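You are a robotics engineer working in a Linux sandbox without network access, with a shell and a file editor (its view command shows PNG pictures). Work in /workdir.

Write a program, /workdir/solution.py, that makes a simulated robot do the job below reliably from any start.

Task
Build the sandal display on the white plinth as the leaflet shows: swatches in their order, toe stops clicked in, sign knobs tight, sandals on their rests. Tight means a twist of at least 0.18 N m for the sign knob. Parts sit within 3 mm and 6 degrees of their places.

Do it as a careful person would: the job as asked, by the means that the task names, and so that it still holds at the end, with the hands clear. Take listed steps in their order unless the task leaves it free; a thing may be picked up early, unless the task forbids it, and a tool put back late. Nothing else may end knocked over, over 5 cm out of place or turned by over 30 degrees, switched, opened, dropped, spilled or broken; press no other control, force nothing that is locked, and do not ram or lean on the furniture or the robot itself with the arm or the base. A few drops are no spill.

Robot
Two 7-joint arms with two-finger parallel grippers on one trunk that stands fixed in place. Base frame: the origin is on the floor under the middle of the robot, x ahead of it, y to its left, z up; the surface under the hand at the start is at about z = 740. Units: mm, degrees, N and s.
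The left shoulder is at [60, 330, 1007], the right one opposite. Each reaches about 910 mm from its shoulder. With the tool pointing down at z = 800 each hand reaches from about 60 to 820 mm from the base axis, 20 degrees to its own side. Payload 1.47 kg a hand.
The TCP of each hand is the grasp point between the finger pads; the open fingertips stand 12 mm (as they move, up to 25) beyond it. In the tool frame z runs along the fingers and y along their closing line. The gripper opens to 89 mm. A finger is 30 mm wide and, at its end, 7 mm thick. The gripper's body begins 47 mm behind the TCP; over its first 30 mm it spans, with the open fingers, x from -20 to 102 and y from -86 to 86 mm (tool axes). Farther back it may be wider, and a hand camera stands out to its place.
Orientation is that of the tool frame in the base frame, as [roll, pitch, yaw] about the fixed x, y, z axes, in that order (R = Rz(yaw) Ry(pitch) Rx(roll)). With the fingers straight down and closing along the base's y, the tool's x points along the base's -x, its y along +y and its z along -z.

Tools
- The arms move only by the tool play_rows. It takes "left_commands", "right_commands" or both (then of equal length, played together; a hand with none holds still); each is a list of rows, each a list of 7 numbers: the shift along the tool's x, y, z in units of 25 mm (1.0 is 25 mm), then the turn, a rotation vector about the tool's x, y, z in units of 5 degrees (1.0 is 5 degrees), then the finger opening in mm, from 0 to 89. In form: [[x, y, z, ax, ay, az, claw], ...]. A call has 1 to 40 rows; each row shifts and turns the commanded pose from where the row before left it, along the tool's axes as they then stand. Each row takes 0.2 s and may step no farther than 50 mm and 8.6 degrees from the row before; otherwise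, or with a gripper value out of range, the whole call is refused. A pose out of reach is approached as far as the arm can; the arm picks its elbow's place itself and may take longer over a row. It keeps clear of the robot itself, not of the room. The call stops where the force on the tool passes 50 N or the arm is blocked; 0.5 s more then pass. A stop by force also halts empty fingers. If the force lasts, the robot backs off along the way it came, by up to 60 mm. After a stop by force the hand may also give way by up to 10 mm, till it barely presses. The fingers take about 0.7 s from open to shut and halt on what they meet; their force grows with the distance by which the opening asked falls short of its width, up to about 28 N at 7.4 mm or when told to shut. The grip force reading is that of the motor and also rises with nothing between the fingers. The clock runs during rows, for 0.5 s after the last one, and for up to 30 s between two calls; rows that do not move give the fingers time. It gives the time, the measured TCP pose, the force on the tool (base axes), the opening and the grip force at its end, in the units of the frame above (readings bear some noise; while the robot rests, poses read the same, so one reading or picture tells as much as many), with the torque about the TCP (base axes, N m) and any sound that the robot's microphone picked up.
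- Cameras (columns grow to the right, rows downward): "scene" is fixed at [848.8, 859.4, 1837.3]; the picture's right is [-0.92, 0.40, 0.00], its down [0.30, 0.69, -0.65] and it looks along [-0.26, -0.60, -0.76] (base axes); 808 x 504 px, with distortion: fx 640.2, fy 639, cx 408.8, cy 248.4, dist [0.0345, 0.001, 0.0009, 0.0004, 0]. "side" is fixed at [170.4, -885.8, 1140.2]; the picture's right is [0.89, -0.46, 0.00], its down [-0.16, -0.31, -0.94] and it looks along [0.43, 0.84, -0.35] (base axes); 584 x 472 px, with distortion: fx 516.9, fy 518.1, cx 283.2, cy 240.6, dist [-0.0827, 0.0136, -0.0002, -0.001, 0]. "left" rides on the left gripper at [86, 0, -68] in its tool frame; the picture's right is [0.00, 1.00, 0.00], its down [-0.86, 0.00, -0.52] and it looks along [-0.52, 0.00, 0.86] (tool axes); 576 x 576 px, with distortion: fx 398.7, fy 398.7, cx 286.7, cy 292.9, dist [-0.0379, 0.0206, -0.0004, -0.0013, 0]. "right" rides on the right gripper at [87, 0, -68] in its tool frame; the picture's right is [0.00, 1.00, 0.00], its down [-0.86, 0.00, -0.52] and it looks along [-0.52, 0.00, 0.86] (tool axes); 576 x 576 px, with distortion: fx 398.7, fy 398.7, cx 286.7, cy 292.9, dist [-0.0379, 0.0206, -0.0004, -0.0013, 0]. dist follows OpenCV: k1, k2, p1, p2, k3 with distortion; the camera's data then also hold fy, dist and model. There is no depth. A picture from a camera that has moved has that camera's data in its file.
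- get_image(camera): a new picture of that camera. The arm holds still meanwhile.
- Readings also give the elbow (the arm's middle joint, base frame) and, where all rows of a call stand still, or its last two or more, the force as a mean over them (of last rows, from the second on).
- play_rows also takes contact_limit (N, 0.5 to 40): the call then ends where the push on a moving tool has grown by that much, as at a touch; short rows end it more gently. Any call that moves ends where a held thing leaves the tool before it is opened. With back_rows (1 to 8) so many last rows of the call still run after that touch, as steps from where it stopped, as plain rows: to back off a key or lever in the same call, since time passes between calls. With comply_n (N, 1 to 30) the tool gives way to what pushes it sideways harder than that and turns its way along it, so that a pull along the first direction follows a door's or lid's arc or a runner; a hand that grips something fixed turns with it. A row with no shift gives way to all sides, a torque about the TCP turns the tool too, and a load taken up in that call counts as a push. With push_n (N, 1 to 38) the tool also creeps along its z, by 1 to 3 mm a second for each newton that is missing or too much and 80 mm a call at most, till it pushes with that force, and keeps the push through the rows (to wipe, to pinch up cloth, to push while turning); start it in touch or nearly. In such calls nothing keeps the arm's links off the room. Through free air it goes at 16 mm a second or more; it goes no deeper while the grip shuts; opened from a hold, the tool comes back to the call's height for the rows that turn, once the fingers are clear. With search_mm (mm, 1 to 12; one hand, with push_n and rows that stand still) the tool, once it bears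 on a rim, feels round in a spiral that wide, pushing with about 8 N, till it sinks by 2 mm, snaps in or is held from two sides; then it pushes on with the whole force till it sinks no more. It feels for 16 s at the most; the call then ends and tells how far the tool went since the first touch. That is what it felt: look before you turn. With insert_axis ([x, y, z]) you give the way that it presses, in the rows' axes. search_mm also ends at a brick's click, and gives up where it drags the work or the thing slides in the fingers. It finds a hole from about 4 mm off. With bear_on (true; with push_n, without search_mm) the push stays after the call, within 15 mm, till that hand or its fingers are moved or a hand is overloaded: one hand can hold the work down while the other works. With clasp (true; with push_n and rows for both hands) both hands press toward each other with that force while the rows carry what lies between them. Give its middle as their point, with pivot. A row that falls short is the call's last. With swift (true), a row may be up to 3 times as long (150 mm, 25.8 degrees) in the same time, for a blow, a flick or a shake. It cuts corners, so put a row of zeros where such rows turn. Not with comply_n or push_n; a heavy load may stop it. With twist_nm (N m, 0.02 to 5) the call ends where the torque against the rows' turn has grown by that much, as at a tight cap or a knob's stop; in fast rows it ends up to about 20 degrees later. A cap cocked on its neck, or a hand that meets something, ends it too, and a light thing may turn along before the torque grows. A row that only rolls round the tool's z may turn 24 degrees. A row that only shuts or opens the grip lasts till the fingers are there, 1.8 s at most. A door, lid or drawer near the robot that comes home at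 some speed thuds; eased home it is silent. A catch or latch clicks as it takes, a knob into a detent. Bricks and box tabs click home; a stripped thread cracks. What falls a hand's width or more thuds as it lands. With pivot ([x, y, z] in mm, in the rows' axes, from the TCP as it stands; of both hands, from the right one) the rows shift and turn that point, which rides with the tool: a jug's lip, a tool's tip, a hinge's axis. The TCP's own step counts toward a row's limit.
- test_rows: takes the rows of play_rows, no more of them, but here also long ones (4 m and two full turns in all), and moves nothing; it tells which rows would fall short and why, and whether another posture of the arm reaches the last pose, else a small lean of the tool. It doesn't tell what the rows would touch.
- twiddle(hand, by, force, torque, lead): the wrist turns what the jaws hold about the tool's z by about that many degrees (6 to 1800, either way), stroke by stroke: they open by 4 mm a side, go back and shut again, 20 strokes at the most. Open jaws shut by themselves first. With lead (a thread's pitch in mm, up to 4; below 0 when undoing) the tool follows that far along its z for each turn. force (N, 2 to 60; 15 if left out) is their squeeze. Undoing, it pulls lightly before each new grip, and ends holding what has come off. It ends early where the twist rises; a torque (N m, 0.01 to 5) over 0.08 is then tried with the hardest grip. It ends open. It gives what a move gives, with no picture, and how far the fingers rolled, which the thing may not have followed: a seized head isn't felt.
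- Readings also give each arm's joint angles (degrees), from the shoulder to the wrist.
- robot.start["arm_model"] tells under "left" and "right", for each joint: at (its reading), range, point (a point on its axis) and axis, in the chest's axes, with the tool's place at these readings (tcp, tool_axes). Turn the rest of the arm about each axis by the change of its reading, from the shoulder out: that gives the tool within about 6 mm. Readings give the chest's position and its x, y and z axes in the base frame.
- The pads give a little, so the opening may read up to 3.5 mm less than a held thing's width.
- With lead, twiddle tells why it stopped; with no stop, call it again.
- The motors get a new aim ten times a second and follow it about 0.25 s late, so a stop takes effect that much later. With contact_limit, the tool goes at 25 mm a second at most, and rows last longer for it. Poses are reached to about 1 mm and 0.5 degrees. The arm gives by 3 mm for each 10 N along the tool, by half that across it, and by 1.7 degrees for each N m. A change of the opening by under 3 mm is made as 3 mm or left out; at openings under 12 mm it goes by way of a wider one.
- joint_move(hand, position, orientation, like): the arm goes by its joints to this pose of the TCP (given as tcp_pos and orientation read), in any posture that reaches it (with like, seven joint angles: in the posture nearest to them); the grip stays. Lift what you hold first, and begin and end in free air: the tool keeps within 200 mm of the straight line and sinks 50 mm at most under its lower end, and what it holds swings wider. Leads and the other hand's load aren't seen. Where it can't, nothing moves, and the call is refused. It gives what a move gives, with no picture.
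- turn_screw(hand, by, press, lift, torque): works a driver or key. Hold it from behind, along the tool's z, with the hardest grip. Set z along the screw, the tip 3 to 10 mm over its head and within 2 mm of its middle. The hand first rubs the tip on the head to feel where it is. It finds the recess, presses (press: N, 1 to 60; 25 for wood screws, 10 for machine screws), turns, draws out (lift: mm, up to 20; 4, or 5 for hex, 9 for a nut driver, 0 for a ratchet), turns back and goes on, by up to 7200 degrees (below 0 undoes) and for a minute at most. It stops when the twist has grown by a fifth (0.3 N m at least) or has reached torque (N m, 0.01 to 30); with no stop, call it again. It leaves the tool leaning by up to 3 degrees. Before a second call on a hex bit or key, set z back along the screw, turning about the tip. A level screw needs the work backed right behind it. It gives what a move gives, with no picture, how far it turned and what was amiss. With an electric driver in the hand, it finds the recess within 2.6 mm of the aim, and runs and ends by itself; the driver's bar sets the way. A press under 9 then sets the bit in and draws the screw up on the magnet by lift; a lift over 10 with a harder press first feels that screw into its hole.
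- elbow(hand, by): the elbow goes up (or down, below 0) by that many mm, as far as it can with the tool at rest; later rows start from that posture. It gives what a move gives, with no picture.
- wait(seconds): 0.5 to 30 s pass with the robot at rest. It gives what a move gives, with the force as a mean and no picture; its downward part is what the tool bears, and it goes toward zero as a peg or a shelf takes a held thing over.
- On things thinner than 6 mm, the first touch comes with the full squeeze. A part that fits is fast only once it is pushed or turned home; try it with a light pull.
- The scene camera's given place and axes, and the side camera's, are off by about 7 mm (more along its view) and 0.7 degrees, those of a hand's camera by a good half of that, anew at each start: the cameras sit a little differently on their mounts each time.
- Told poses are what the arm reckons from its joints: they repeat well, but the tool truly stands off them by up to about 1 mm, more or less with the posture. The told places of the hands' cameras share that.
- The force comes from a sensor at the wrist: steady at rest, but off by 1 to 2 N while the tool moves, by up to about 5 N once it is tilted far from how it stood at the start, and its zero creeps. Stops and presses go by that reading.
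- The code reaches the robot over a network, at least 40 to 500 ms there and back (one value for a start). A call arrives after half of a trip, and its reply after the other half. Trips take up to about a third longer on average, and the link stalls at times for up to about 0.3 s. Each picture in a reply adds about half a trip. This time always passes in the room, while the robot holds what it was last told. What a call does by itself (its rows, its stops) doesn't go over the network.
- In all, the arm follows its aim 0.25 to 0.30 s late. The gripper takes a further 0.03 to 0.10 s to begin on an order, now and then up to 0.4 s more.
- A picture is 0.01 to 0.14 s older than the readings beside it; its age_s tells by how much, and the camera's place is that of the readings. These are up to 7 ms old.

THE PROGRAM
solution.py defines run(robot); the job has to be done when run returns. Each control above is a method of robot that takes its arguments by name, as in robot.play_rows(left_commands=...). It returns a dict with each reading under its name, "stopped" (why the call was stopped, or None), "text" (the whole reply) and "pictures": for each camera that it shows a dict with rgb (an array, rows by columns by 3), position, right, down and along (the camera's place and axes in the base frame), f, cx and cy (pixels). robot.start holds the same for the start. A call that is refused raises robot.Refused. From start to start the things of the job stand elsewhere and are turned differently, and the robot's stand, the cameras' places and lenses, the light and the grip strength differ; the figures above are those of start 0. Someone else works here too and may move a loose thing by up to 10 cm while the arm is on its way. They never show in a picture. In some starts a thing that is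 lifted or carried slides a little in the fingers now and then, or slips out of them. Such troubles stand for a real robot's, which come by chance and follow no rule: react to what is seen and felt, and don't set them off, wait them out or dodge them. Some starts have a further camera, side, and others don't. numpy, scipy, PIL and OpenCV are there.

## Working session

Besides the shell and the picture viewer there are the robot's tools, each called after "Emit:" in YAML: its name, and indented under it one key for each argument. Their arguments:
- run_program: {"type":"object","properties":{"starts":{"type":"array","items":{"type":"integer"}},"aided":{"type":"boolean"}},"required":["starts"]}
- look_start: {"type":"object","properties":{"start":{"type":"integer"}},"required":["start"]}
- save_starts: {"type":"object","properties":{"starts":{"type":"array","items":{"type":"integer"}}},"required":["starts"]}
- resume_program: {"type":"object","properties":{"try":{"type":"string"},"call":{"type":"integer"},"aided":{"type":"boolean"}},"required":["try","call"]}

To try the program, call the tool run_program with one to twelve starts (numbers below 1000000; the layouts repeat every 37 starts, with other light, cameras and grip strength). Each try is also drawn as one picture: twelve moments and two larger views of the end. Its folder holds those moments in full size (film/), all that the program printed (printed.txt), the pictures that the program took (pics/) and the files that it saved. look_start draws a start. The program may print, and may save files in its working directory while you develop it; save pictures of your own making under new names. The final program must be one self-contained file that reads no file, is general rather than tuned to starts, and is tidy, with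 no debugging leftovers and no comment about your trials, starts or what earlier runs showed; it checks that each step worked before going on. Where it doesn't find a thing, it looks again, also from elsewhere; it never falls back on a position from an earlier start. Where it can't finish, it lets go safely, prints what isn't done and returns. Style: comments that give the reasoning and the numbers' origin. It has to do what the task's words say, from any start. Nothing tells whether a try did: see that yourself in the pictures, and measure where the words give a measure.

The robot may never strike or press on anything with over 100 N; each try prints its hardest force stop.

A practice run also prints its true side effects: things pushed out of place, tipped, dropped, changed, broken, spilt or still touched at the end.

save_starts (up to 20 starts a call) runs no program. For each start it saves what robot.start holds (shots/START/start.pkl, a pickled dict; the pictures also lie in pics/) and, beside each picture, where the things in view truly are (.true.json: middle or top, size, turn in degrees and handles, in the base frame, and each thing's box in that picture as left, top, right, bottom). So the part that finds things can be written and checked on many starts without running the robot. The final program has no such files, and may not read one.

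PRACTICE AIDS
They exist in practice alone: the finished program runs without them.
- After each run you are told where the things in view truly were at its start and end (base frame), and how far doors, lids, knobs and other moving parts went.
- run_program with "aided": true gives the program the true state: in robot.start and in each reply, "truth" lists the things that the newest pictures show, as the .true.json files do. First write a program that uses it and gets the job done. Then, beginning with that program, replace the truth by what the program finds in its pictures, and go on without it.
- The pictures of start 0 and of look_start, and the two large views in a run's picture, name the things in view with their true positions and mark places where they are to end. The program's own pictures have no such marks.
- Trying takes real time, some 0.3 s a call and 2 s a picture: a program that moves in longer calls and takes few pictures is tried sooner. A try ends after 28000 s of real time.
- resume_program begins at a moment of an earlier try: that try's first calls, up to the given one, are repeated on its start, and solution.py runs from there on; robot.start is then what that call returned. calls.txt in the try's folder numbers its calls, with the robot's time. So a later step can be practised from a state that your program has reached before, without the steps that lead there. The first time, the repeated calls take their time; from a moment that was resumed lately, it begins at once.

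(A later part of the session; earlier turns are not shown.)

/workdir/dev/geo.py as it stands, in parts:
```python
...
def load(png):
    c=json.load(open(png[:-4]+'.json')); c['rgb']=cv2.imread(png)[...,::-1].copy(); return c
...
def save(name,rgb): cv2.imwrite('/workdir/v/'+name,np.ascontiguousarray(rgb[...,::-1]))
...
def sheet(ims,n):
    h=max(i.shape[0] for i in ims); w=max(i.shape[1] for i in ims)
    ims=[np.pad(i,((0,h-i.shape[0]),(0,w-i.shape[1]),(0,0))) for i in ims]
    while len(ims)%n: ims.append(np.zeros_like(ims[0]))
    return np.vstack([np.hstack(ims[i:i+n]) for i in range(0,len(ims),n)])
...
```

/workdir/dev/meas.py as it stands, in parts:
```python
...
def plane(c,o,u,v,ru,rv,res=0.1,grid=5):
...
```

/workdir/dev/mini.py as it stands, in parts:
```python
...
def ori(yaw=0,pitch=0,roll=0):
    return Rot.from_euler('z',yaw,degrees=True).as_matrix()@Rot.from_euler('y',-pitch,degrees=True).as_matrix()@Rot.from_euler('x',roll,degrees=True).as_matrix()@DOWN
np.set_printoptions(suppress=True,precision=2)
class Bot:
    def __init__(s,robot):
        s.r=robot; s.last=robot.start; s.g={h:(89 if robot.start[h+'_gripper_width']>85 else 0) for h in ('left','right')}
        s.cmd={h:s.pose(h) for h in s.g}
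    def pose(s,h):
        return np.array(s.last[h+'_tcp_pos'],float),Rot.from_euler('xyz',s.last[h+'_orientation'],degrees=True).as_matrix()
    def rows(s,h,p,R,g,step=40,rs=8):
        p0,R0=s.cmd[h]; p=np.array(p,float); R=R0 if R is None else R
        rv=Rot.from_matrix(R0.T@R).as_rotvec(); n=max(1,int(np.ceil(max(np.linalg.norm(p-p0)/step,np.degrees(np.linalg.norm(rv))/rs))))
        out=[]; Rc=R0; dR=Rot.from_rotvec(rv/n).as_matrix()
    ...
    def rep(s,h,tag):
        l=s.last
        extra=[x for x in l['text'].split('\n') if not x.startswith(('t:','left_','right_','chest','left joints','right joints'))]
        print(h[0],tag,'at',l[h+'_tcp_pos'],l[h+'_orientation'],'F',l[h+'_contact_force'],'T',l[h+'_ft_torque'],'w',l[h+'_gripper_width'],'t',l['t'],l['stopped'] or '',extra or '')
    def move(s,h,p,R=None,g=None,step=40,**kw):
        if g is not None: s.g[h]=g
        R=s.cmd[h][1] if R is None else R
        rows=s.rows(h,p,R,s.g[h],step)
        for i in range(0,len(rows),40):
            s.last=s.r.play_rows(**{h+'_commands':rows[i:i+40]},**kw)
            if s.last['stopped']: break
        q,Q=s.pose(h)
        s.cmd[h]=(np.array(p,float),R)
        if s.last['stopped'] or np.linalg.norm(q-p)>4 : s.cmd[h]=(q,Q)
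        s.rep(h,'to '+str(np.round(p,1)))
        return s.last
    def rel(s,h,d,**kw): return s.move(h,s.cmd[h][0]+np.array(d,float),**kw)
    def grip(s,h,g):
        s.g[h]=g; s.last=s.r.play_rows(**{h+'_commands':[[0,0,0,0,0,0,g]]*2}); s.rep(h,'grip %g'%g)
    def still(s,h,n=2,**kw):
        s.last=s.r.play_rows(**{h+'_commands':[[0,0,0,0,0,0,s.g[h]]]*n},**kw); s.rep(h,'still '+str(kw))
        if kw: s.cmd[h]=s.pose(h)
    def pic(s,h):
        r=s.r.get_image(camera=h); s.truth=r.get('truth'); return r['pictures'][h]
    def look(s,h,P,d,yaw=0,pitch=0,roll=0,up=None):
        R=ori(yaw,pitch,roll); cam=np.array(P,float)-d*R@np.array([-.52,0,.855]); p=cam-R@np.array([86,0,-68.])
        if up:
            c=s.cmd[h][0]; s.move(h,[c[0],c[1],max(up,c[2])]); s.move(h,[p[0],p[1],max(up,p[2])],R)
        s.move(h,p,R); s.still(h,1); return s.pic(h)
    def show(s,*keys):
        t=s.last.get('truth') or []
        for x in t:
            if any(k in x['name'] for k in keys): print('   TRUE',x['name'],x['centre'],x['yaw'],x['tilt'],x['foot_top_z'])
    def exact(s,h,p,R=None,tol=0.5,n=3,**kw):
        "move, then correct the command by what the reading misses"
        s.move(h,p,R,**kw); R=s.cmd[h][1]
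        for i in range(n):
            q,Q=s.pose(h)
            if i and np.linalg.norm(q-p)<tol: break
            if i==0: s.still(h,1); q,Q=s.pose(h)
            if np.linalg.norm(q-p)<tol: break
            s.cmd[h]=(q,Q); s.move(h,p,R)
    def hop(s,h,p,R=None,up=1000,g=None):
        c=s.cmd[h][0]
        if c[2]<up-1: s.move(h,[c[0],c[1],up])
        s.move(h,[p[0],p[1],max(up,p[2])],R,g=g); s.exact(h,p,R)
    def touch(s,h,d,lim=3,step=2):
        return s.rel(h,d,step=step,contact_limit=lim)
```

```bash
cd /workdir/runs/006_start0; sed -e 's/T \[[^]]*\]//' -e "s/'stops so far[^']*'//" printed.txt | cut -c1-330 | awk 'NR<125' | grep -v "still {}" | sed -n '5,200p' | grep -v "^r to \[470 -40 800\]" | head -90
```

```text
r grip 89 at [470.3, -40.2, 799.9] [179.8, -0.3, 180.0] F [0.0, -0.2, 0.1]  w 88.8 t 9.4  
r to [470. -40. 770.] at [469.6, -40.6, 777.5] [179.9, -0.3, 180.0] F [0.0, 0.4, 0.7]  w 88.8 t 14.9 stopped in row 25 (right hand): the force on the tool changed by as much as was asked; the commanded pose now lies on the row's line, as far along as the tool got ["stopped in row 25 (right hand): the force on the tool changed by
r TOUCH 89 at [469.7, -40.6, 777.6] [179.8, -0.3, 180.0] F [-0.2, 0.2, 0.4]  w 88.8 t 16.0  
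r grip 60 at [470.6, -40.4, 799.7] [179.8, -0.3, 180.0] F [-0.1, 0.0, 0.2]  w 60.1 t 18.3  
r to [470. -40. 770.] at [470.8, -39.3, 786.3] [179.9, -0.3, 180.0] F [-0.1, 0.0, 0.6]  w 60.1 t 22.2 stopped in row 16 (right hand): the force on the tool changed by as much as was asked; the commanded pose now lies on the row's line, as far along as the tool got ["stopped in row 16 (right hand): the force on the tool changed b
r TOUCH 60 at [470.8, -39.3, 786.3] [179.8, -0.3, 180.0] F [0.1, -0.1, 0.4]  w 60.1 t 23.3  
r grip 40 at [469.8, -40.8, 799.7] [179.8, -0.3, 180.0] F [0.1, 0.0, 0.3]  w 40.0 t 25.4  
r to [470. -40. 770.] at [469.1, -40.3, 789.5] [179.8, -0.3, 180.0] F [0.3, -0.1, 0.6]  w 40.0 t 28.5 stopped in row 12 (right hand): the force on the tool changed by as much as was asked; the commanded pose now lies on the row's line, as far along as the tool got ["stopped in row 12 (right hand): the force on the tool changed b
r TOUCH 40 at [469.2, -40.4, 789.5] [179.8, -0.3, 180.0] F [0.0, -0.1, 0.4]  w 40.0 t 29.6  
r grip 26 at [470.8, -40.0, 800.0] [179.8, -0.3, 180.0] F [0.0, 0.0, 0.1]  w 26.0 t 31.8  
r to [470. -40. 770.] at [470.6, -40.2, 790.4] [179.8, -0.3, 180.0] F [0.0, 0.0, 0.4]  w 26.0 t 34.7 stopped in row 12 (right hand): the force on the tool changed by as much as was asked; the commanded pose now lies on the row's line, as far along as the tool got ["stopped in row 12 (right hand): the force on the tool changed by
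r TOUCH 26 at [470.7, -40.1, 790.4] [179.8, -0.3, 180.0] F [0.1, 0.0, 0.3]  w 26.0 t 35.8  
r grip 12 at [469.5, -39.8, 799.7] [179.8, -0.3, 180.0] F [0.0, 0.0, 0.0]  w 12.0 t 38.0  
r to [470. -40. 770.] at [469.9, -39.7, 790.5] [179.8, -0.3, 180.0] F [0.0, 0.1, 0.3]  w 12.0 t 41.0 stopped in row 12 (right hand): the force on the tool changed by as much as was asked; the commanded pose now lies on the row's line, as far along as the tool got ["stopped in row 12 (right hand): the force on the tool changed by
r TOUCH 12 at [470.0, -39.6, 790.6] [179.8, -0.3, 180.0] F [0.2, 0.0, 0.3]  w 12.0 t 42.1  
r grip 0 at [469.5, -39.8, 799.7] [179.8, -0.3, 180.0] F [0.1, 0.1, 0.2]  w 0.0 t 44.3  
r to [470. -40. 770.] at [469.6, -39.8, 789.5] [179.8, -0.3, 180.0] F [0.3, 0.2, 0.8]  w 0.0 t 47.3 stopped in row 12 (right hand): the force on the tool changed by as much as was asked; the commanded pose now lies on the row's line, as far along as the tool got ["stopped in row 12 (right hand): the force on the tool changed by 
r TOUCH 0 at [469.6, -39.9, 789.5] [179.8, -0.3, 180.0] F [0.1, 0.3, 0.6]  w 0.0 t 48.4  
r to [470. -40. 900.] at [469.6, -40.2, 900.6] [179.9, -0.3, 180.0] F [0.1, 0.4, 0.4]  w 0.0 t 50.5  
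r to [ 680 -236  900] at [679.7, -233.9, 901.0] [-179.9, 0.1, -179.8] F [0.1, 0.1, 0.3]  w 44.9 t 53.6  
r to [ 680 -236  810] at [679.8, -236.0, 810.8] [-179.9, 0.1, -179.8] F [-0.1, 0.0, 0.4]  w 44.9 t 55.7  
r to [ 680 -236  810] at [680.5, -236.0, 809.7] [-179.9, 0.1, 179.7] F [-0.2, 0.0, 0.4]  w 44.9 t 57.4  
r to [ 680 -236  810] at [679.3, -236.4, 810.0] [179.8, -0.3, -179.8] F [-0.1, 0.3, 0.3]  w 44.9 t 58.3  
r to [ 680 -236  810] at [680.9, -236.1, 810.9] [-179.9, 0.1, -179.8] F [-0.1, 0.2, 0.3]  w 44.9 t 59.1  
r to [ 680 -236  781] at [680.4, -236.2, 781.7] [-179.9, 0.1, -179.8] F [-0.1, 0.1, 0.1]  w 44.9 t 60.2  
r to [ 680 -236  781] at [679.5, -235.8, 780.5] [-179.9, 0.1, 179.7] F [-0.1, 0.1, 0.5]  w 44.9 t 61.9  
r to [ 680 -236  781] at [680.8, -236.3, 781.7] [-179.9, 0.1, 179.7] F [0.2, 0.1, 0.3]  w 44.9 t 62.7  
r to [ 680 -236  781] at [679.5, -236.0, 779.9] [179.9, -0.4, -179.6] F [-0.1, 0.2, 0.2]  w 44.9 t 63.6  
r grip 0 at [679.7, -235.9, 780.1] [179.9, -0.3, -179.6] F [-0.1, 0.0, 0.3]  w 26.0 t 64.9  
r to [ 680. -236.  821.] at [679.3, -235.5, 819.6] [179.9, -0.3, -179.6] F [0.2, 0.2, 0.1]  w 26.0 t 66.5  
   TRUE blue leather swatch [680.0, -235.0, 800.0] 175.0 0 [788.0, 813.0]
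r to [ 680. -236. 1075.] at [679.8, -236.3, 1074.2] [179.9, 0.0, -179.6] F [0.0, -0.1, 0.0]  w 26.0 t 69.1  
r to [ 290 -690 1075] at [293.7, -691.9, 1074.1] [-179.8, 0.0, 120.6] F [0.0, 0.1, 0.2]  w 26.0 t 73.5  
r to [ 290 -690 1075] at [289.0, -691.1, 1074.6] [179.8, -0.2, 119.6] F [0.1, 0.2, 0.1]  w 26.0 t 75.2  
r to [ 290 -690 1075] at [289.6, -689.9, 1075.7] [-179.7, 0.1, 120.2] F [-0.1, 0.1, 0.2]  w 26.0 t 77.0  
r to [ 290 -690 1075] at [289.6, -689.9, 1074.6] [179.8, -0.2, 119.6] F [-0.2, 0.2, 0.1]  w 26.0 t 77.8  
r to [ 290 -690 1075] at [290.6, -690.3, 1074.6] [179.8, -0.2, 120.2] F [0.0, -0.1, 0.2]  w 26.0 t 78.7  
r to [ 604  117 1020] at [587.3, 82.9, 1022.2] [180.0, 0.0, 177.5] F [-0.4, -0.1, 0.3]  w 26.0 t 84.3  ['right hand out of reach, approached as far as the arm can: row 22 (row 22: the arm is stretched; short by 38.0 mm and 3.0 degrees)']
r to [604 117 815] at [604.3, 116.5, 814.1] [-179.8, 0.0, -180.0] F [-0.2, 0.2, -0.3]  w 26.0 t 86.3  
r to [604 117 815] at [604.0, 117.5, 814.5] [-179.8, 0.0, -180.0] F [-0.2, 0.1, 0.1]  w 26.0 t 88.1  
r to [604 117 815] at [603.6, 116.6, 814.9] [179.7, 0.2, 180.0] F [0.1, 0.1, 0.2]  w 26.0 t 88.9  
r to [604 117 815] at [605.3, 117.5, 815.2] [179.9, -0.4, -180.0] F [0.1, 0.2, 0.2]  w 26.0 t 89.8  
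   TRUE blue leather swatch [605.0, 118.0, 796.0] 175.0 0 [784.0, 809.0]
r to [604. 117. 780.] at [604.5, 116.9, 794.8] [180.0, -0.4, -180.0] F [0.0, 0.3, 0.6]  w 26.0 t 93.3 stopped in row 14 (right hand): the force on the tool changed by as much as was asked; the commanded pose now lies on the row's line, as far along as the tool got ["stopped in row 14 (right hand): the force on the tool changed b
   TRUE blue leather swatch [605.0, 117.0, 776.0] 175.0 0 [764.0, 788.0]
r still {'push_n': 8, 'search_mm': 4} at [603.6, 117.9, 790.4] [-179.7, -0.1, 179.4] F [0.8, 0.6, 1.3]  w 26.0 t 99.6 stopped in row 3 (right hand): it sank and bears again, or is held from two sides; the commanded pose is now the measured one ['the right tool went since the first touch: [-0.7, 0.8, -4.4]', 'stopped in row 3 (ri
   TRUE blue leather swatch [604.0, 118.0, 771.0] 174.0 1 [759.0, 784.0]
r grip 40 at [603.4, 117.5, 790.0] [-179.6, -0.2, 179.4] F [-0.1, 0.0, 0.2]  w 39.6 t 101.2  
r to [603.6 117.9 840.4] at [602.8, 118.1, 840.2] [-179.7, -0.2, 179.5] F [-0.3, 0.2, -0.1]  w 39.6 t 102.3  
   TRUE blue leather swatch [604.0, 118.0, 769.0] 171.0 0 [757.0, 781.0]
r to [ 603.6  117.9 1020. ] at [602.0, 117.6, 923.9] [-179.8, 0.0, 179.5] F [-0.2, -0.1, 0.7]  w 39.6 t 103.7  ['right hand out of reach, approached as far as the arm can: row 3 (row 3: the arm is stretched; short by 24.0 mm and 0.0 degrees)']
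r to [ 565 -415 1020] at [564.3, -415.5, 1021.3] [-179.9, 0.1, 179.9] F [0.0, 0.2, 0.4]  w 39.6 t 108.0  
r to [ 565 -415  880] at [564.0, -415.0, 880.6] [-179.9, 0.0, 179.9] F [0.0, -0.2, 0.2]  w 39.6 t 109.7  
r to [ 565 -415  880] at [564.8, -415.8, 880.5] [-179.9, 0.1, 179.9] F [0.0, 0.2, 0.2]  w 39.6 t 111.4  
r to [ 565 -415  880] at [565.3, -414.8, 880.4] [-179.9, 0.1, 179.9] F [0.1, 0.0, 0.3]  w 39.6 t 112.3  
r to [ 565 -415  880] at [565.5, -414.9, 879.5] [179.9, -0.4, -179.7] F [-0.1, 0.2, 0.4]  w 39.6 t 113.2  
r to [ 565 -415  835] at [583.2, -413.1, 869.5] [-179.7, 6.4, -179.6] F [0.3, -0.1, 2.4]  w 39.6 t 114.4 stopped in row 2 (right hand): the force on the tool passed its limit at 53 N (the readings are from after the stop); the commanded pose is now the measured one [, 'stopped in row 2 (right hand): the force on the tool passed 
r to [ 565 -415  835] at [581.8, -414.8, 866.4] [-179.1, 11.1, -179.5] F [0.4, 0.0, 2.6]  w 39.6 t 116.5 stopped in row 1 (right hand): the force on the tool passed its limit at 51 N (the readings are from after the stop); the commanded pose is now the measured one [, 'stopped in row 1 (right hand): the force on the tool passed 
r to [ 565 -415  835] at [582.1, -415.1, 866.7] [-179.0, 10.6, -179.6] F [-0.2, -0.1, 3.9]  w 39.6 t 117.6 stopped in row 1 (right hand): the force on the tool passed its limit at 52 N (the readings are from after the stop); the commanded pose is now the measured one [, 'stopped in row 1 (right hand): the force on the tool passe
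r to [ 565 -415  835] at [581.8, -415.9, 866.0] [-179.2, 11.6, -179.6] F [0.5, 0.1, 4.0]  w 39.6 t 118.7 stopped in row 1 (right hand): the force on the tool passed its limit at 53 N (the readings are from after the stop); the commanded pose is now the measured one [, 'stopped in row 1 (right hand): the force on the tool passed 
r grip 0 at [580.9, -415.1, 866.5] [-179.3, 10.8, -179.8] F [-0.2, 0.1, 4.2]  w 10.0 t 120.2  []
r to [ 581.8 -415.9  906. ] at [580.9, -414.8, 905.1] [-179.3, 10.5, -179.7] F [-0.1, 0.1, -0.5]  w 10.0 t 121.7  []
   TRUE long post [566.0, -415.0, 841.0] 90.0 1 [790.0, 893.0]
r to [ 581.8 -415.9 1020. ] at [582.8, -414.7, 1018.8] [-179.3, 10.4, -179.7] F [0.2, -0.2, -0.6]  w 10.0 t 123.1  []
r to [ 545  -55 1020] at [545.4, -53.6, 1019.8] [-180.0, -1.0, 180.0] F [-0.2, 0.2, -0.4]  w 10.0 t 126.0  []
r to [545 -55 880] at [542.2, -53.0, 880.5] [179.9, -1.0, 180.0] F [0.0, 0.4, -0.5]  w 10.0 t 127.4  []
r to [545 -55 880] at [545.7, -55.1, 880.9] [179.9, 0.1, 180.0] F [0.0, 0.1, -0.4]  w 10.0 t 129.2  []
r to [545 -55 880] at [544.6, -54.7, 879.5] [-179.6, -0.1, -180.0] F [0.0, 0.1, -0.5]  w 10.0 t 130.2  []
r to [545 -55 880] at [545.7, -55.5, 880.3] [179.9, 0.1, 180.0] F [0.0, 0.0, -0.4]  w 10.0 t 131.0  []
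   TRUE long post [519.0, -54.0, 820.0] 90.0 9 [768.0, 872.0]
r to [545. -55. 835.] at [545.4, -54.7, 877.1] [179.9, 0.1, 180.0] F [0.2, 0.2, 0.3]  w 10.0 t 132.7 stopped in row 5 (right hand): the force on the tool changed by as much as was asked; the commanded pose now lies on the row's line, as far along as the tool got [, "stopped in row 5 (right hand): the force on the tool changed by
   TRUE long post [518.0, -54.0, 817.0] 90.0 10 [765.0, 869.0]
r still {'push_n': 10, 'search_mm': 4} at [548.9, -56.8, 874.7] [179.3, 0.4, -176.7] F [1.9, 2.3, 6.7]  w 10.0 t 149.9  ['the right tool went since the first touch: [3.3, -2.2, -2.2]', ]
   TRUE long post [520.0, -57.0, 817.0] 97.0 12 [765.0, 870.0]
r grip 40 at [548.7, -56.8, 874.7] [179.2, 0.4, -176.7] F [0.0, 0.0, 0.3]  w 39.6 t 151.8  []
r to [548.9 -56.8 934.7] at [547.4, -59.0, 929.5] [179.6, 0.2, -176.7] F [0.0, -0.1, 0.4]  w 39.6 t 152.9  []
   TRUE long post [547.0, -49.0, 795.0] 84.0 90 [787.0, 803.0]
r to [ 547.4  -59.  1020. ] at [548.4, -59.7, 1019.3] [179.6, 0.0, -176.7] F [0.1, -0.4, -0.1]  w 39.6 t 154.3  []
r to [ 530 -330 1020] at [532.1, -327.9, 1020.6] [-179.9, -0.4, -179.6] F [0.0, -0.2, 0.1]  w 74.8 t 157.2  []
r to [ 530 -330  850] at [531.0, -330.7, 850.6] [-179.9, -0.3, -179.6] F [0.1, 0.0, 0.2]  w 74.8 t 159.7  []
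r to [ 530 -330  850] at [530.1, -330.2, 850.6] [-179.7, 0.1, 179.7] F [-0.1, 0.0, 0.0]  w 74.8 t 161.5  []
r to [ 530 -330  850] at [530.2, -330.3, 849.4] [179.6, -0.1, -179.7] F [0.0, 0.1, 0.0]  w 74.8 t 162.3  []
r to [ 530 -330  850] at [530.5, -329.3, 850.5] [-179.7, 0.1, 179.7] F [0.0, 0.0, 0.1]  w 74.8 t 163.2  []
r to [ 530 -330  795] at [529.5, -328.9, 794.3] [-179.8, 0.0, 179.8] F [-0.1, 0.2, -0.1]  w 74.8 t 164.3  []
r to [ 530 -330  795] at [529.5, -330.6, 794.9] [-180.0, -0.3, -179.8] F [-0.2, 0.0, 0.1]  w 74.8 t 166.0  []
r to [ 530 -330  795] at [529.9, -329.4, 795.0] [-179.8, 0.1, 179.8] F [0.0, 0.0, 0.1]  w 74.8 t 166.9  []
r to [ 530 -330  795] at [529.8, -330.3, 795.3] [179.7, 0.3, -179.7] F [0.1, 0.1, 0.0]  w 74.8 t 167.9  []
r grip 0 at [529.8, -330.5, 795.3] [179.7, 0.3, -179.7] F [0.0, -0.1, 0.1]  w 54.0 t 170.0  []
r to [ 530. -330.  835.] at [530.2, -330.5, 835.1] [179.7, 0.3, -179.8] F [-0.1, -0.2, -0.9]  w 54.0 t 171.4  []
   TRUE shoe rest [514.0, 320.0, 781.0] -180.0 4 [749.0, 812.0]
```

```bash
cd /workdir/dev; ls ../runs/006_start0/pics/*.png | xargs -n1 basename | tr '\n' ' '; python3 - <<'E'
from geo import *
fs=sorted(glob.glob('../runs/006_start0/pics/*_side.png'))[1:]
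save('a.png',sheet([load(f)['rgb'] for f in fs]+[load(f)['rgb'] for f in sorted(glob.glob('../runs/006_start0/pics/*_right.png'))[2:7:2]],3))
E
```

```text
000_left.png 000_right.png 000_scene.png 000_side.png 055_right.png 065_side.png 074_right.png 080_right.png 098_right.png 107_right.png 113_right.png 130_right.png 139_side.png 141_side.png 
```

View /workdir/v/a.png

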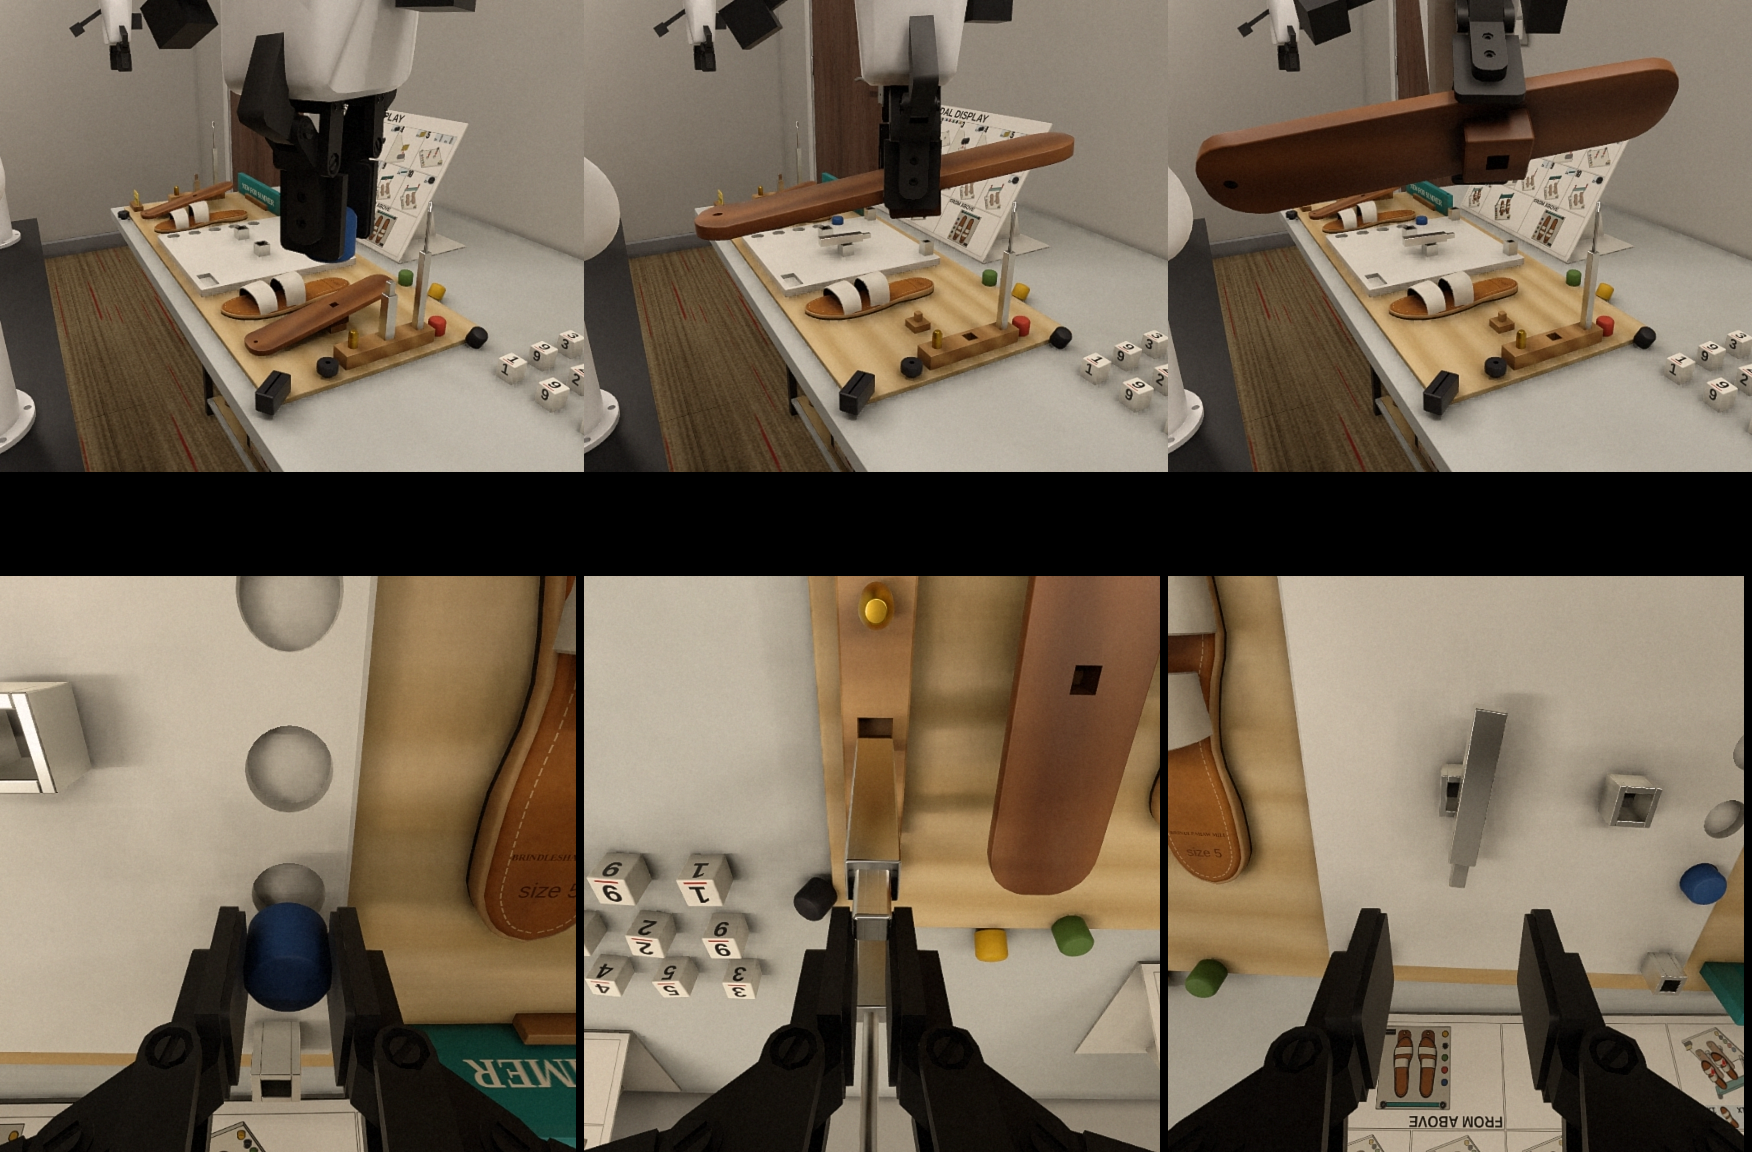

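```bash
cd /workdir/dev; python3 - <<'E'
import re
s=open('mini.py').read()
s=s.replace("""if not x.startswith(('t:','left_','right_','chest','left joints','right joints'))]""","""if not x.startswith(('t:','left_','right_','chest','left joints','right joints','stop'))]""")
s=s.replace("l['stopped'] or '',extra","(l['stopped'] or '')[14:90],extra")
s=s.replace("def exact(s,h,p,R=None,tol=0.5,n=3","def exact(s,h,p,R=None,tol=0.9,n=2")
s=s.replace("        s.rep(h,'to '+str(np.round(p,1)))","        if s.last['stopped'] or kw or s.verbose or 'reach' in s.last['text']: s.rep(h,'to '+str(np.round(p,1)))")
s=s.replace("class Bot:","class Bot:\n    verbose=False")
s=s.replace("s.rep(h,'still '+str(kw))","kw and s.rep(h,'still '+str(kw))")
open('mini.py','w').write(s)
E
cat mini.py > ../solution.py; cat >> ../solution.py <<'E'
def run(robot):
    b=Bot(robot); h='right'
    b.move('left',[400,430,1100],ori())
    P=[370,-490,960]
    for yaw,g in ((-27,89),(-27,26),(-117,89),(-117,26),(-117,55)):
        b.move(h,[370,-490,1000],ori(yaw),g=g); b.move(h,[330,-570,960]); b.still(h,3); b.rep(h,'POSE'); b.pic('side')
        print(b.last['right_joint angles'])
E
```

```text
(no output)
```

Emit:
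run_program:
  starts: [0]

```text
start 0: the program ran to its end; ended at 30 s after 21 calls; force stops 0; side effects: none; picture: runs/007_start0/film.png
truly, at the start (base frame, mm): yellow leather swatch middle [748.0, -318.0, 756.0], turned -67.0 degrees; black leather swatch middle [697.0, -458.0, 756.0], turned -175.0 degrees; green leather swatch middle [729.0, -259.0, 761.0], turned 122.0 degrees; red leather swatch middle [661.0, -412.0, 761.0], turned -15.0 degrees; blue leather swatch middle [680.0, -236.0, 761.0], turned 175.0 degrees; ticket holder middle [380.0, -443.0, 762.0], turned -142.0 degrees; display ticket middle [403.0, 402.0, 773.0], turned -90.0 degrees; short post middle [565.0, 405.0, 787.0], turned 90.0 degrees; shoe rest middle [514.0, 320.0, 781.0], turned -180.0 degrees; sign pole middle [620.0, 405.0, 853.0], turned 90.0 degrees; chalk two-strap sandal middle [515.0, 216.0, 774.0], turned -180.0 degrees; long post middle [565.0, -415.0, 802.0], turned 90.0 degrees; shoe rest middle [514.0, -330.0, 781.0], turned -180.0 degrees; sign pole middle [620.0, -415.0, 853.0], turned 90.0 degrees; chalk two-strap sandal middle [515.0, -225.0, 774.0], turned -180.0 degrees; display sign middle [703.0, 300.0, 777.0], turned -90.0 degrees
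truly, at the end (base frame, mm): yellow leather swatch middle [748.0, -318.0, 756.0], turned -67.0 degrees; black leather swatch middle [697.0, -458.0, 756.0], turned -175.0 degrees; green leather swatch middle [729.0, -259.0, 761.0], turned 122.0 degrees; red leather swatch middle [661.0, -412.0, 761.0], turned -15.0 degrees; blue leather swatch middle [680.0, -236.0, 761.0], turned 175.0 degrees; ticket holder middle [380.0, -443.0, 762.0], turned -142.0 degrees; display ticket middle [403.0, 402.0, 773.0], turned -90.0 degrees; short post middle [565.0, 405.0, 787.0], turned 90.0 degrees; shoe rest middle [514.0, 320.0, 781.0], turned -180.0 degrees; sign pole middle [620.0, 405.0, 853.0], turned 90.0 degrees; chalk two-strap sandal middle [515.0, 216.0, 774.0], turned -180.0 degrees; long post middle [565.0, -415.0, 802.0], turned 90.0 degrees; shoe rest middle [514.0, -330.0, 781.0], turned -180.0 degrees; sign pole middle [620.0, -415.0, 853.0], turned 90.0 degrees; chalk two-strap sandal middle [515.0, -225.0, 774.0], turned -180.0 degrees; display sign middle [703.0, 300.0, 777.0], turned -90.0 degrees
r POSE at [329.3, -570.2, 959.6] [179.8, 0.0, 153.0] F [0.1, 0.1, 0.2] T [-0.01, 0.02, 0.01] w 88.8 t 8.9  
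[41.2, -60.8, -61.8, 134.0, -50.1, 87.5, -151.2]
r POSE at [329.2, -569.9, 960.0] [179.9, 0.0, 153.0] F [0.1, 0.1, 0.1] T [-0.01, 0.02, 0.01] w 26.0 t 15.2  
[40.9, -60.3, -61.6, 134.2, -49.9, 87.1, -151.3]
r POSE at [329.4, -569.8, 959.4] [-179.9, 0.1, 63.0] F [0.1, -0.1, 0.2] T [0.02, 0.01, 0.01] w 88.4 t 21.1  
[25.6, -41.1, -56.4, 136.5, -35.1, 72.9, -74.3]
r POSE at [329.6, -569.9, 959.5] [-180.0, 0.1, 63.1] F [0.1, 0.1, 0.1] T [-0.02, 0.01, 0.01] w 25.6 t 25.7  
[26.1, -41.7, -56.7, 136.4, -35.6, 73.2, -73.9]
r POSE at [329.5, -569.7, 959.0] [180.0, 0.1, 63.1] F [0.1, 0.0, 0.4] T [0.01, 0.02, 0.02] w 55.2 t 29.7  
[25.7, -41.3, -56.5, 136.5, -35.3, 72.9, -74.2]
```

```bash
cd /workdir/dev; python3 - <<'E'
from meas import *
from mini import ori
fs=sorted(glob.glob('../runs/007_start0/pics/*_side.png'))[1:]
P=np.array([329.4,-570,959.6]); ims=[]
for f,yaw,ax in zip(fs,(-27,-27,-117,-117,-117),(0,0,1,1,1)):
    R=ori(yaw); c=load(f)
    if f in (fs[1],): continue
    ims.append(plane(c,P,R[:,ax]*(-1 if ax==0 else 1),-R[:,2],(-130,110) if ax==0 else (-110,110),(-40,200),0.45,20))
save('a.png',sheet(ims,2))
E
```

```text
(no output)
```

View /workdir/v/a.png

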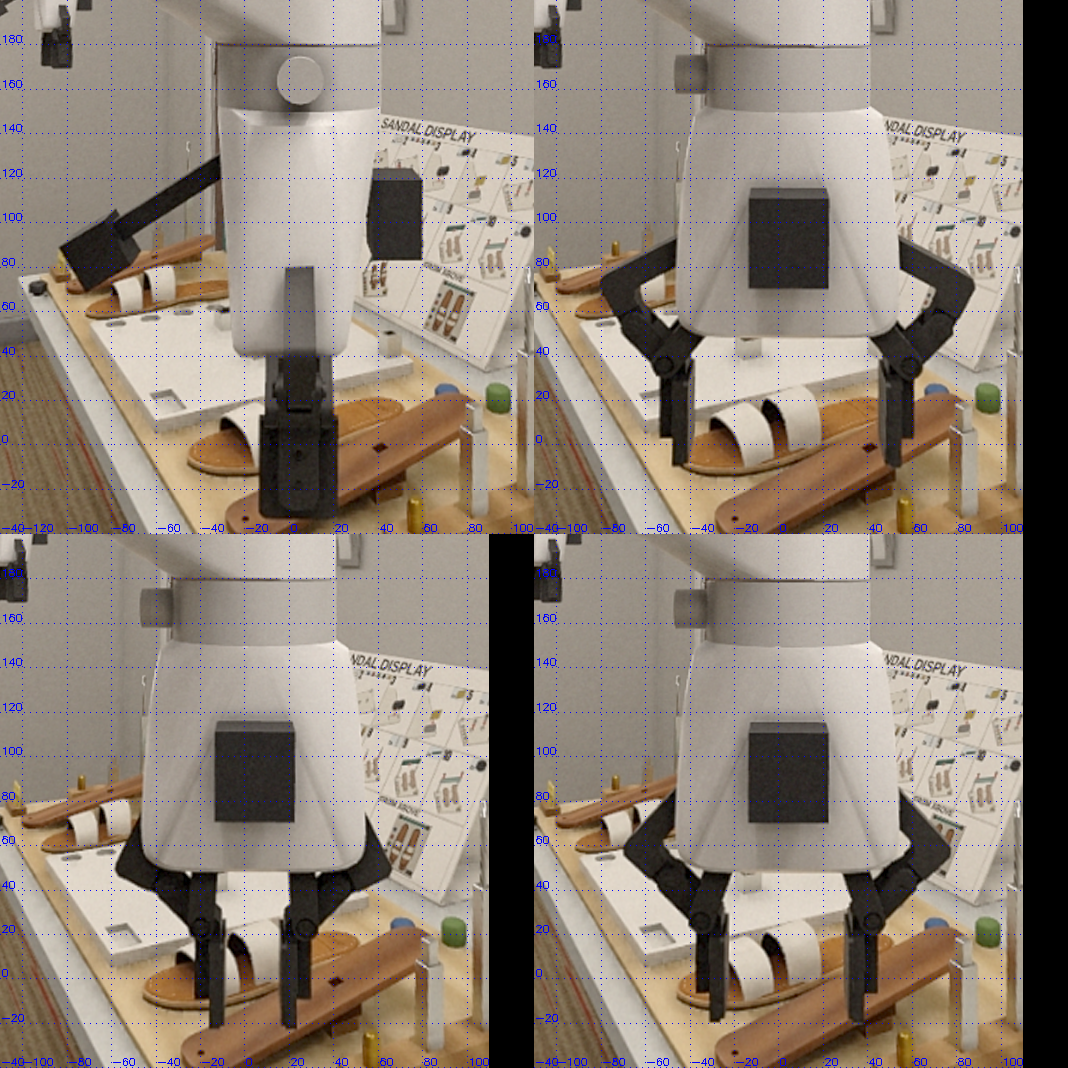

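```bash
cd /workdir/dev; cat >> mini.py <<'E'
    def insert(s,h,push=10,search=4):
        ax=s.cmd[h][1].T@np.array([0,0,-1.])
        s.still(h,3,push_n=push,search_mm=search,insert_axis=[float(a) for a in ax])
E
cat mini.py > ../solution.py; cat >> ../solution.py <<'E'
def run(robot):
    b=Bot(robot)
    for h,y,ys,top,nm in (('right',-415,-55,836,'long'),('left',405,45,806,'short')):
        o='left' if h=='right' else 'right'
        b.hop(o,[400,430 if o=='left' else -430,1050],ori(),1000)
        R=ori(0,20); z=top+8
        b.hop(h,[561,y,z+50],R,1000,g=40); b.exact(h,[561,y,z],step=10); b.grip(h,0); b.rel(h,[0,0,40],step=10); b.pic(h); b.show(nm)
        b.hop(h,[541,ys,z+50],R,1000); b.pic(h); b.show(nm)
        b.touch(h,[0,0,-55],4); b.show(nm)
        b.insert(h); b.show(nm)
        b.grip(h,40); b.rel(h,[0,0,60]); b.pic(h); b.show(nm)
    for h,y,ys,top in (('left',320,45,0),('right',-330,-55,30)):
        o='left' if h=='right' else 'right'
        b.hop(o,[400,430 if o=='left' else -430,1050],ori(),1000)
        b.hop(h,[540,y,850],ori(0,3.5),1000,g=75); b.pic(h); b.exact(h,[540,y,800],step=10); b.grip(h,0); b.rel(h,[0,0,40],step=10); b.pic(h); b.show('rest')
        b.hop(h,[540,ys,890+top],ori(),1000); b.pic(h); b.show('rest')
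        b.touch(h,[0,0,-55],4); b.show('rest')
        b.insert(h); b.show('rest')
        b.grip(h,75); b.rel(h,[0,0,60]); b.pic(h); b.show('rest')
    h='right'
    for P,d,yaw,pitch in (([420,-55,830],200,0,-20),([420,-55,830],200,0,15),([420,45,800],200,0,-20),([500,-55,830],260,-90,-20),([500,-55,830],260,20,0)):
        b.look(h,P,d,yaw,pitch)
    b.hop(h,[400,-430,1050],ori(),1000); b.pic('side')
E
```

```text
(no output)
```

Emit:
run_program:
  starts: [0]
  aided: true

```text
start 0: the program ran to its end; ended at 203 s after 115 calls; force stops 0; side effects: none; picture: runs/008_start0/film.png
truly, at the start (base frame, mm): yellow leather swatch middle [748.0, -318.0, 756.0], turned -67.0 degrees; black leather swatch middle [697.0, -458.0, 756.0], turned -175.0 degrees; green leather swatch middle [729.0, -259.0, 761.0], turned 122.0 degrees; red leather swatch middle [661.0, -412.0, 761.0], turned -15.0 degrees; blue leather swatch middle [680.0, -236.0, 761.0], turned 175.0 degrees; ticket holder middle [380.0, -443.0, 762.0], turned -142.0 degrees; display ticket middle [403.0, 402.0, 773.0], turned -90.0 degrees; short post middle [565.0, 405.0, 787.0], turned 90.0 degrees; shoe rest middle [514.0, 320.0, 781.0], turned -180.0 degrees; sign pole middle [620.0, 405.0, 853.0], turned 90.0 degrees; chalk two-strap sandal middle [515.0, 216.0, 774.0], turned -180.0 degrees; long post middle [565.0, -415.0, 802.0], turned 90.0 degrees; shoe rest middle [514.0, -330.0, 781.0], turned -180.0 degrees; sign pole middle [620.0, -415.0, 853.0], turned 90.0 degrees; chalk two-strap sandal middle [515.0, -225.0, 774.0], turned -180.0 degrees; display sign middle [703.0, 300.0, 777.0], turned -90.0 degrees
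truly, at the end (base frame, mm): yellow leather swatch middle [749.0, -318.0, 756.0], turned -66.0 degrees; black leather swatch middle [697.0, -458.0, 756.0], turned -174.0 degrees; green leather swatch middle [729.0, -259.0, 761.0], turned 122.0 degrees; red leather swatch middle [661.0, -412.0, 761.0], turned -15.0 degrees; blue leather swatch middle [680.0, -236.0, 761.0], turned 175.0 degrees; ticket holder middle [380.0, -443.0, 762.0], turned -142.0 degrees; display ticket middle [403.0, 402.0, 773.0], turned -90.0 degrees; short post middle [545.0, 45.0, 801.0], turned 90.0 degrees; shoe rest middle [509.0, -10.0, 791.0], turned 171.0 degrees; sign pole middle [620.0, 405.0, 853.0], turned 90.0 degrees; chalk two-strap sandal middle [515.0, 216.0, 774.0], turned -180.0 degrees; long post middle [546.0, -54.0, 817.0], turned 90.0 degrees; shoe rest middle [505.0, -54.0, 862.0], turned 178.0 degrees; sign pole middle [620.0, -415.0, 853.0], turned 90.0 degrees; chalk two-strap sandal middle [515.0, -225.0, 774.0], turned -180.0 degrees; display sign middle [703.0, 300.0, 777.0], turned -90.0 degrees
81.0] -180.0 4 [749.0, 812.0]
   TRUE shoe rest [513.0, 45.0, 872.0] 180.0 1 [848.0, 897.0]
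   TRUE shoe rest [514.0, -330.0, 781.0] -180.0 4 [749.0, 812.0]
l to [540.  45. 835.] at [540.7, 44.4, 875.2] [179.9, 0.2, 179.8] F [-0.2, 0.0, 0.3] T [0.02, -0.01, 0.01] w 54.0 t 113.0  10 (left hand): the force on the tool changed by as much as was asked; the  
   TRUE shoe rest [513.0, 44.0, 858.0] 180.0 1 [833.0, 882.0]
   TRUE shoe rest [514.0, -330.0, 781.0] -180.0 4 [749.0, 812.0]
l still {'push_n': 10, 'search_mm': 4, 'insert_axis': [0.0034906514152237326, -0.0017453177327606496, 0.9999923845803574]} at [540.7, 44.5, 875.2] [-179.6, 0.3, -179.6] F [-1.8, -2.2, 7.9] T [-0.04, -0.03, 0.0] w 54.0 t 130.2  ['the left tool went since the first touch: [-0.2, 0.3, 0.0]']
   TRUE shoe rest [513.0, 44.0, 858.0] -179.0 1 [832.0, 884.0]
   TRUE shoe rest [514.0, -330.0, 781.0] -180.0 4 [749.0, 812.0]
l grip 75 at [540.5, 44.5, 875.3] [-179.6, 0.3, -179.6] F [0.0, -0.3, -0.1] T [0.05, -0.01, 0.0] w 74.4 t 131.9  
   TRUE shoe rest [505.0, 39.0, 841.0] 180.0 27 [764.0, 918.0]
   TRUE shoe rest [514.0, -330.0, 781.0] -180.0 4 [749.0, 812.0]
r grip 0 at [539.7, -329.8, 800.4] [-180.0, 3.5, 179.9] F [0.0, 0.1, 0.2] T [0.0, -0.01, 0.02] w 54.0 t 148.1  
   TRUE shoe rest [509.0, -10.0, 791.0] 171.0 61 [746.0, 837.0]
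   TRUE shoe rest [514.0, -329.0, 821.0] -180.0 4 [790.0, 853.0]
   TRUE shoe rest [509.0, -10.0, 791.0] 171.0 61 [746.0, 837.0]
   TRUE shoe rest [513.0, -54.0, 902.0] -180.0 1 [877.0, 926.0]
r to [540. -55. 865.] at [540.3, -54.3, 906.1] [-180.0, 0.1, 179.9] F [-0.1, -0.3, 0.4] T [0.03, -0.03, 0.01] w 54.0 t 159.6  10 (right hand): the force on the tool changed by as much as was asked; the 
   TRUE shoe rest [509.0, -10.0, 791.0] 171.0 61 [746.0, 837.0]
   TRUE shoe rest [514.0, -54.0, 888.0] -180.0 1 [863.0, 912.0]
r still {'push_n': 10, 'search_mm': 4, 'insert_axis': [0.001745328365898309, 1.2246465878873718e-16, 0.9999984769132877]} at [541.4, -54.0, 906.1] [179.9, 0.4, 179.1] F [-0.3, -0.1, 6.0] T [0.02, 0.04, 0.01] w 54.0 t 176.9  ['the right tool went since the first touch: [0.6, -0.3, -0.2]']
   TRUE shoe rest [509.0, -10.0, 791.0] 171.0 61 [746.0, 837.0]
   TRUE shoe rest [515.0, -53.0, 887.0] 179.0 2 [860.0, 914.0]
r grip 75 at [541.7, -54.1, 906.2] [179.9, 0.4, 179.1] F [0.2, -0.2, 0.1] T [0.03, 0.04, 0.01] w 74.4 t 178.8  
   TRUE shoe rest [509.0, -10.0, 791.0] 171.0 61 [746.0, 837.0]
   TRUE shoe rest [505.0, -54.0, 862.0] 178.0 41 [765.0, 959.0]
```

```bash
cd /workdir/runs/008_start0; sed -e 's/T \[[^]]*\]//' printed.txt | cut -c1-260 | grep -v "514.0, -330.0, 781\|514.0, 320.0, 781" | head -70; tail -1 calls.txt
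```

```text
r grip 0 at [561.5, -415.4, 844.2] [-179.6, 20.0, -179.9] F [0.1, -0.3, 0.4]  w 16.0 t 13.1  
   TRUE long post [565.0, -415.0, 843.0] 90.0 1 [791.0, 894.0]
   TRUE long post [545.0, -55.0, 852.0] 90.0 1 [800.0, 903.0]
r to [541. -55. 839.] at [541.0, -55.3, 858.4] [179.7, 20.2, 179.9] F [0.9, -0.1, 1.0]  w 16.0 t 29.1  21 (right hand): the force on the tool changed by as much as was asked; the 
   TRUE long post [545.0, -55.0, 817.0] 90.0 1 [765.0, 868.0]
r still {'push_n': 10, 'search_mm': 4, 'insert_axis': [0.34529819899853464, -0.004913915523208893, 0.9384801581294082]} at [540.7, -57.5, 857.9] [179.0, 20.7, 179.0] F [1.8, 2.0, 11.5]  w 16.0 t 46.4  ['the right tool went since the first touch: [-0.4, -2.3, -
   TRUE long post [544.0, -56.0, 817.0] 90.0 2 [765.0, 869.0]
r grip 40 at [540.7, -57.4, 857.9] [179.1, 20.7, 179.1] F [0.1, 0.1, 0.4]  w 40.0 t 48.1  
   TRUE long post [545.0, -55.0, 816.0] 90.0 0 [765.0, 868.0]
l grip 0 at [561.2, 405.4, 814.2] [-180.0, 20.1, -179.9] F [0.2, -0.1, -0.3]  w 16.0 t 64.0  
   TRUE short post [565.0, 405.0, 827.0] 90.0 0 [791.0, 864.0]
   TRUE short post [545.0, 45.0, 838.0] 90.0 0 [801.0, 874.0]
l to [541.  45. 809.] at [541.1, 45.1, 828.0] [-180.0, 20.1, -179.9] F [-0.1, 0.1, -0.1]  w 16.0 t 77.8  22 (left hand): the force on the tool changed by as much as was asked; the  
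   TRUE short post [545.0, 45.0, 802.0] 90.0 0 [765.0, 838.0]
l still {'push_n': 10, 'search_mm': 4, 'insert_axis': [0.3436596945856161, 1.1497964039208775e-16, 0.9390942520947091]} at [540.2, 46.1, 828.1] [-178.9, 21.9, -179.5] F [-0.2, -0.3, 0.6]  w 16.0 t 85.6  3 (left hand): it sank and bears again, or is held from t
   TRUE short post [544.0, 46.0, 802.0] 90.0 1 [765.0, 838.0]
l grip 40 at [540.2, 46.2, 828.1] [-178.9, 21.8, -179.5] F [-0.1, 0.0, -0.4]  w 40.0 t 86.9  
   TRUE short post [545.0, 45.0, 801.0] 90.0 0 [765.0, 838.0]
l grip 0 at [540.1, 319.8, 799.7] [-179.8, 3.6, 180.0] F [-0.1, 0.1, -0.1]  w 54.0 t 101.1  
   TRUE shoe rest [514.0, 319.0, 821.0] -180.0 4 [789.0, 852.0]
   TRUE shoe rest [513.0, 45.0, 872.0] 180.0 1 [848.0, 897.0]
l to [540.  45. 835.] at [540.7, 44.4, 875.2] [179.9, 0.2, 179.8] F [-0.2, 0.0, 0.3]  w 54.0 t 113.0  10 (left hand): the force on the tool changed by as much as was asked; the  
   TRUE shoe rest [513.0, 44.0, 858.0] 180.0 1 [833.0, 882.0]
l still {'push_n': 10, 'search_mm': 4, 'insert_axis': [0.0034906514152237326, -0.0017453177327606496, 0.9999923845803574]} at [540.7, 44.5, 875.2] [-179.6, 0.3, -179.6] F [-1.8, -2.2, 7.9]  w 54.0 t 130.2  ['the left tool went since the first touch: [-0.2, 0.3
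   TRUE shoe rest [513.0, 44.0, 858.0] -179.0 1 [832.0, 884.0]
l grip 75 at [540.5, 44.5, 875.3] [-179.6, 0.3, -179.6] F [0.0, -0.3, -0.1]  w 74.4 t 131.9  
   TRUE shoe rest [505.0, 39.0, 841.0] 180.0 27 [764.0, 918.0]
r grip 0 at [539.7, -329.8, 800.4] [-180.0, 3.5, 179.9] F [0.0, 0.1, 0.2]  w 54.0 t 148.1  
   TRUE shoe rest [509.0, -10.0, 791.0] 171.0 61 [746.0, 837.0]
   TRUE shoe rest [514.0, -329.0, 821.0] -180.0 4 [790.0, 853.0]
   TRUE shoe rest [509.0, -10.0, 791.0] 171.0 61 [746.0, 837.0]
   TRUE shoe rest [513.0, -54.0, 902.0] -180.0 1 [877.0, 926.0]
r to [540. -55. 865.] at [540.3, -54.3, 906.1] [-180.0, 0.1, 179.9] F [-0.1, -0.3, 0.4]  w 54.0 t 159.6  10 (right hand): the force on the tool changed by as much as was asked; the 
   TRUE shoe rest [509.0, -10.0, 791.0] 171.0 61 [746.0, 837.0]
   TRUE shoe rest [514.0, -54.0, 888.0] -180.0 1 [863.0, 912.0]
r still {'push_n': 10, 'search_mm': 4, 'insert_axis': [0.001745328365898309, 1.2246465878873718e-16, 0.9999984769132877]} at [541.4, -54.0, 906.1] [179.9, 0.4, 179.1] F [-0.3, -0.1, 6.0]  w 54.0 t 176.9  ['the right tool went since the first touch: [0.6, -0.3,
   TRUE shoe rest [509.0, -10.0, 791.0] 171.0 61 [746.0, 837.0]
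   TRUE shoe rest [515.0, -53.0, 887.0] 179.0 2 [860.0, 914.0]
r grip 75 at [541.7, -54.1, 906.2] [179.9, 0.4, 179.1] F [0.2, -0.2, 0.1]  w 74.4 t 178.8  
   TRUE shoe rest [509.0, -10.0, 791.0] 171.0 61 [746.0, 837.0]
   TRUE shoe rest [505.0, -54.0, 862.0] 178.0 41 [765.0, 959.0]
115 202.8 s get_image
```

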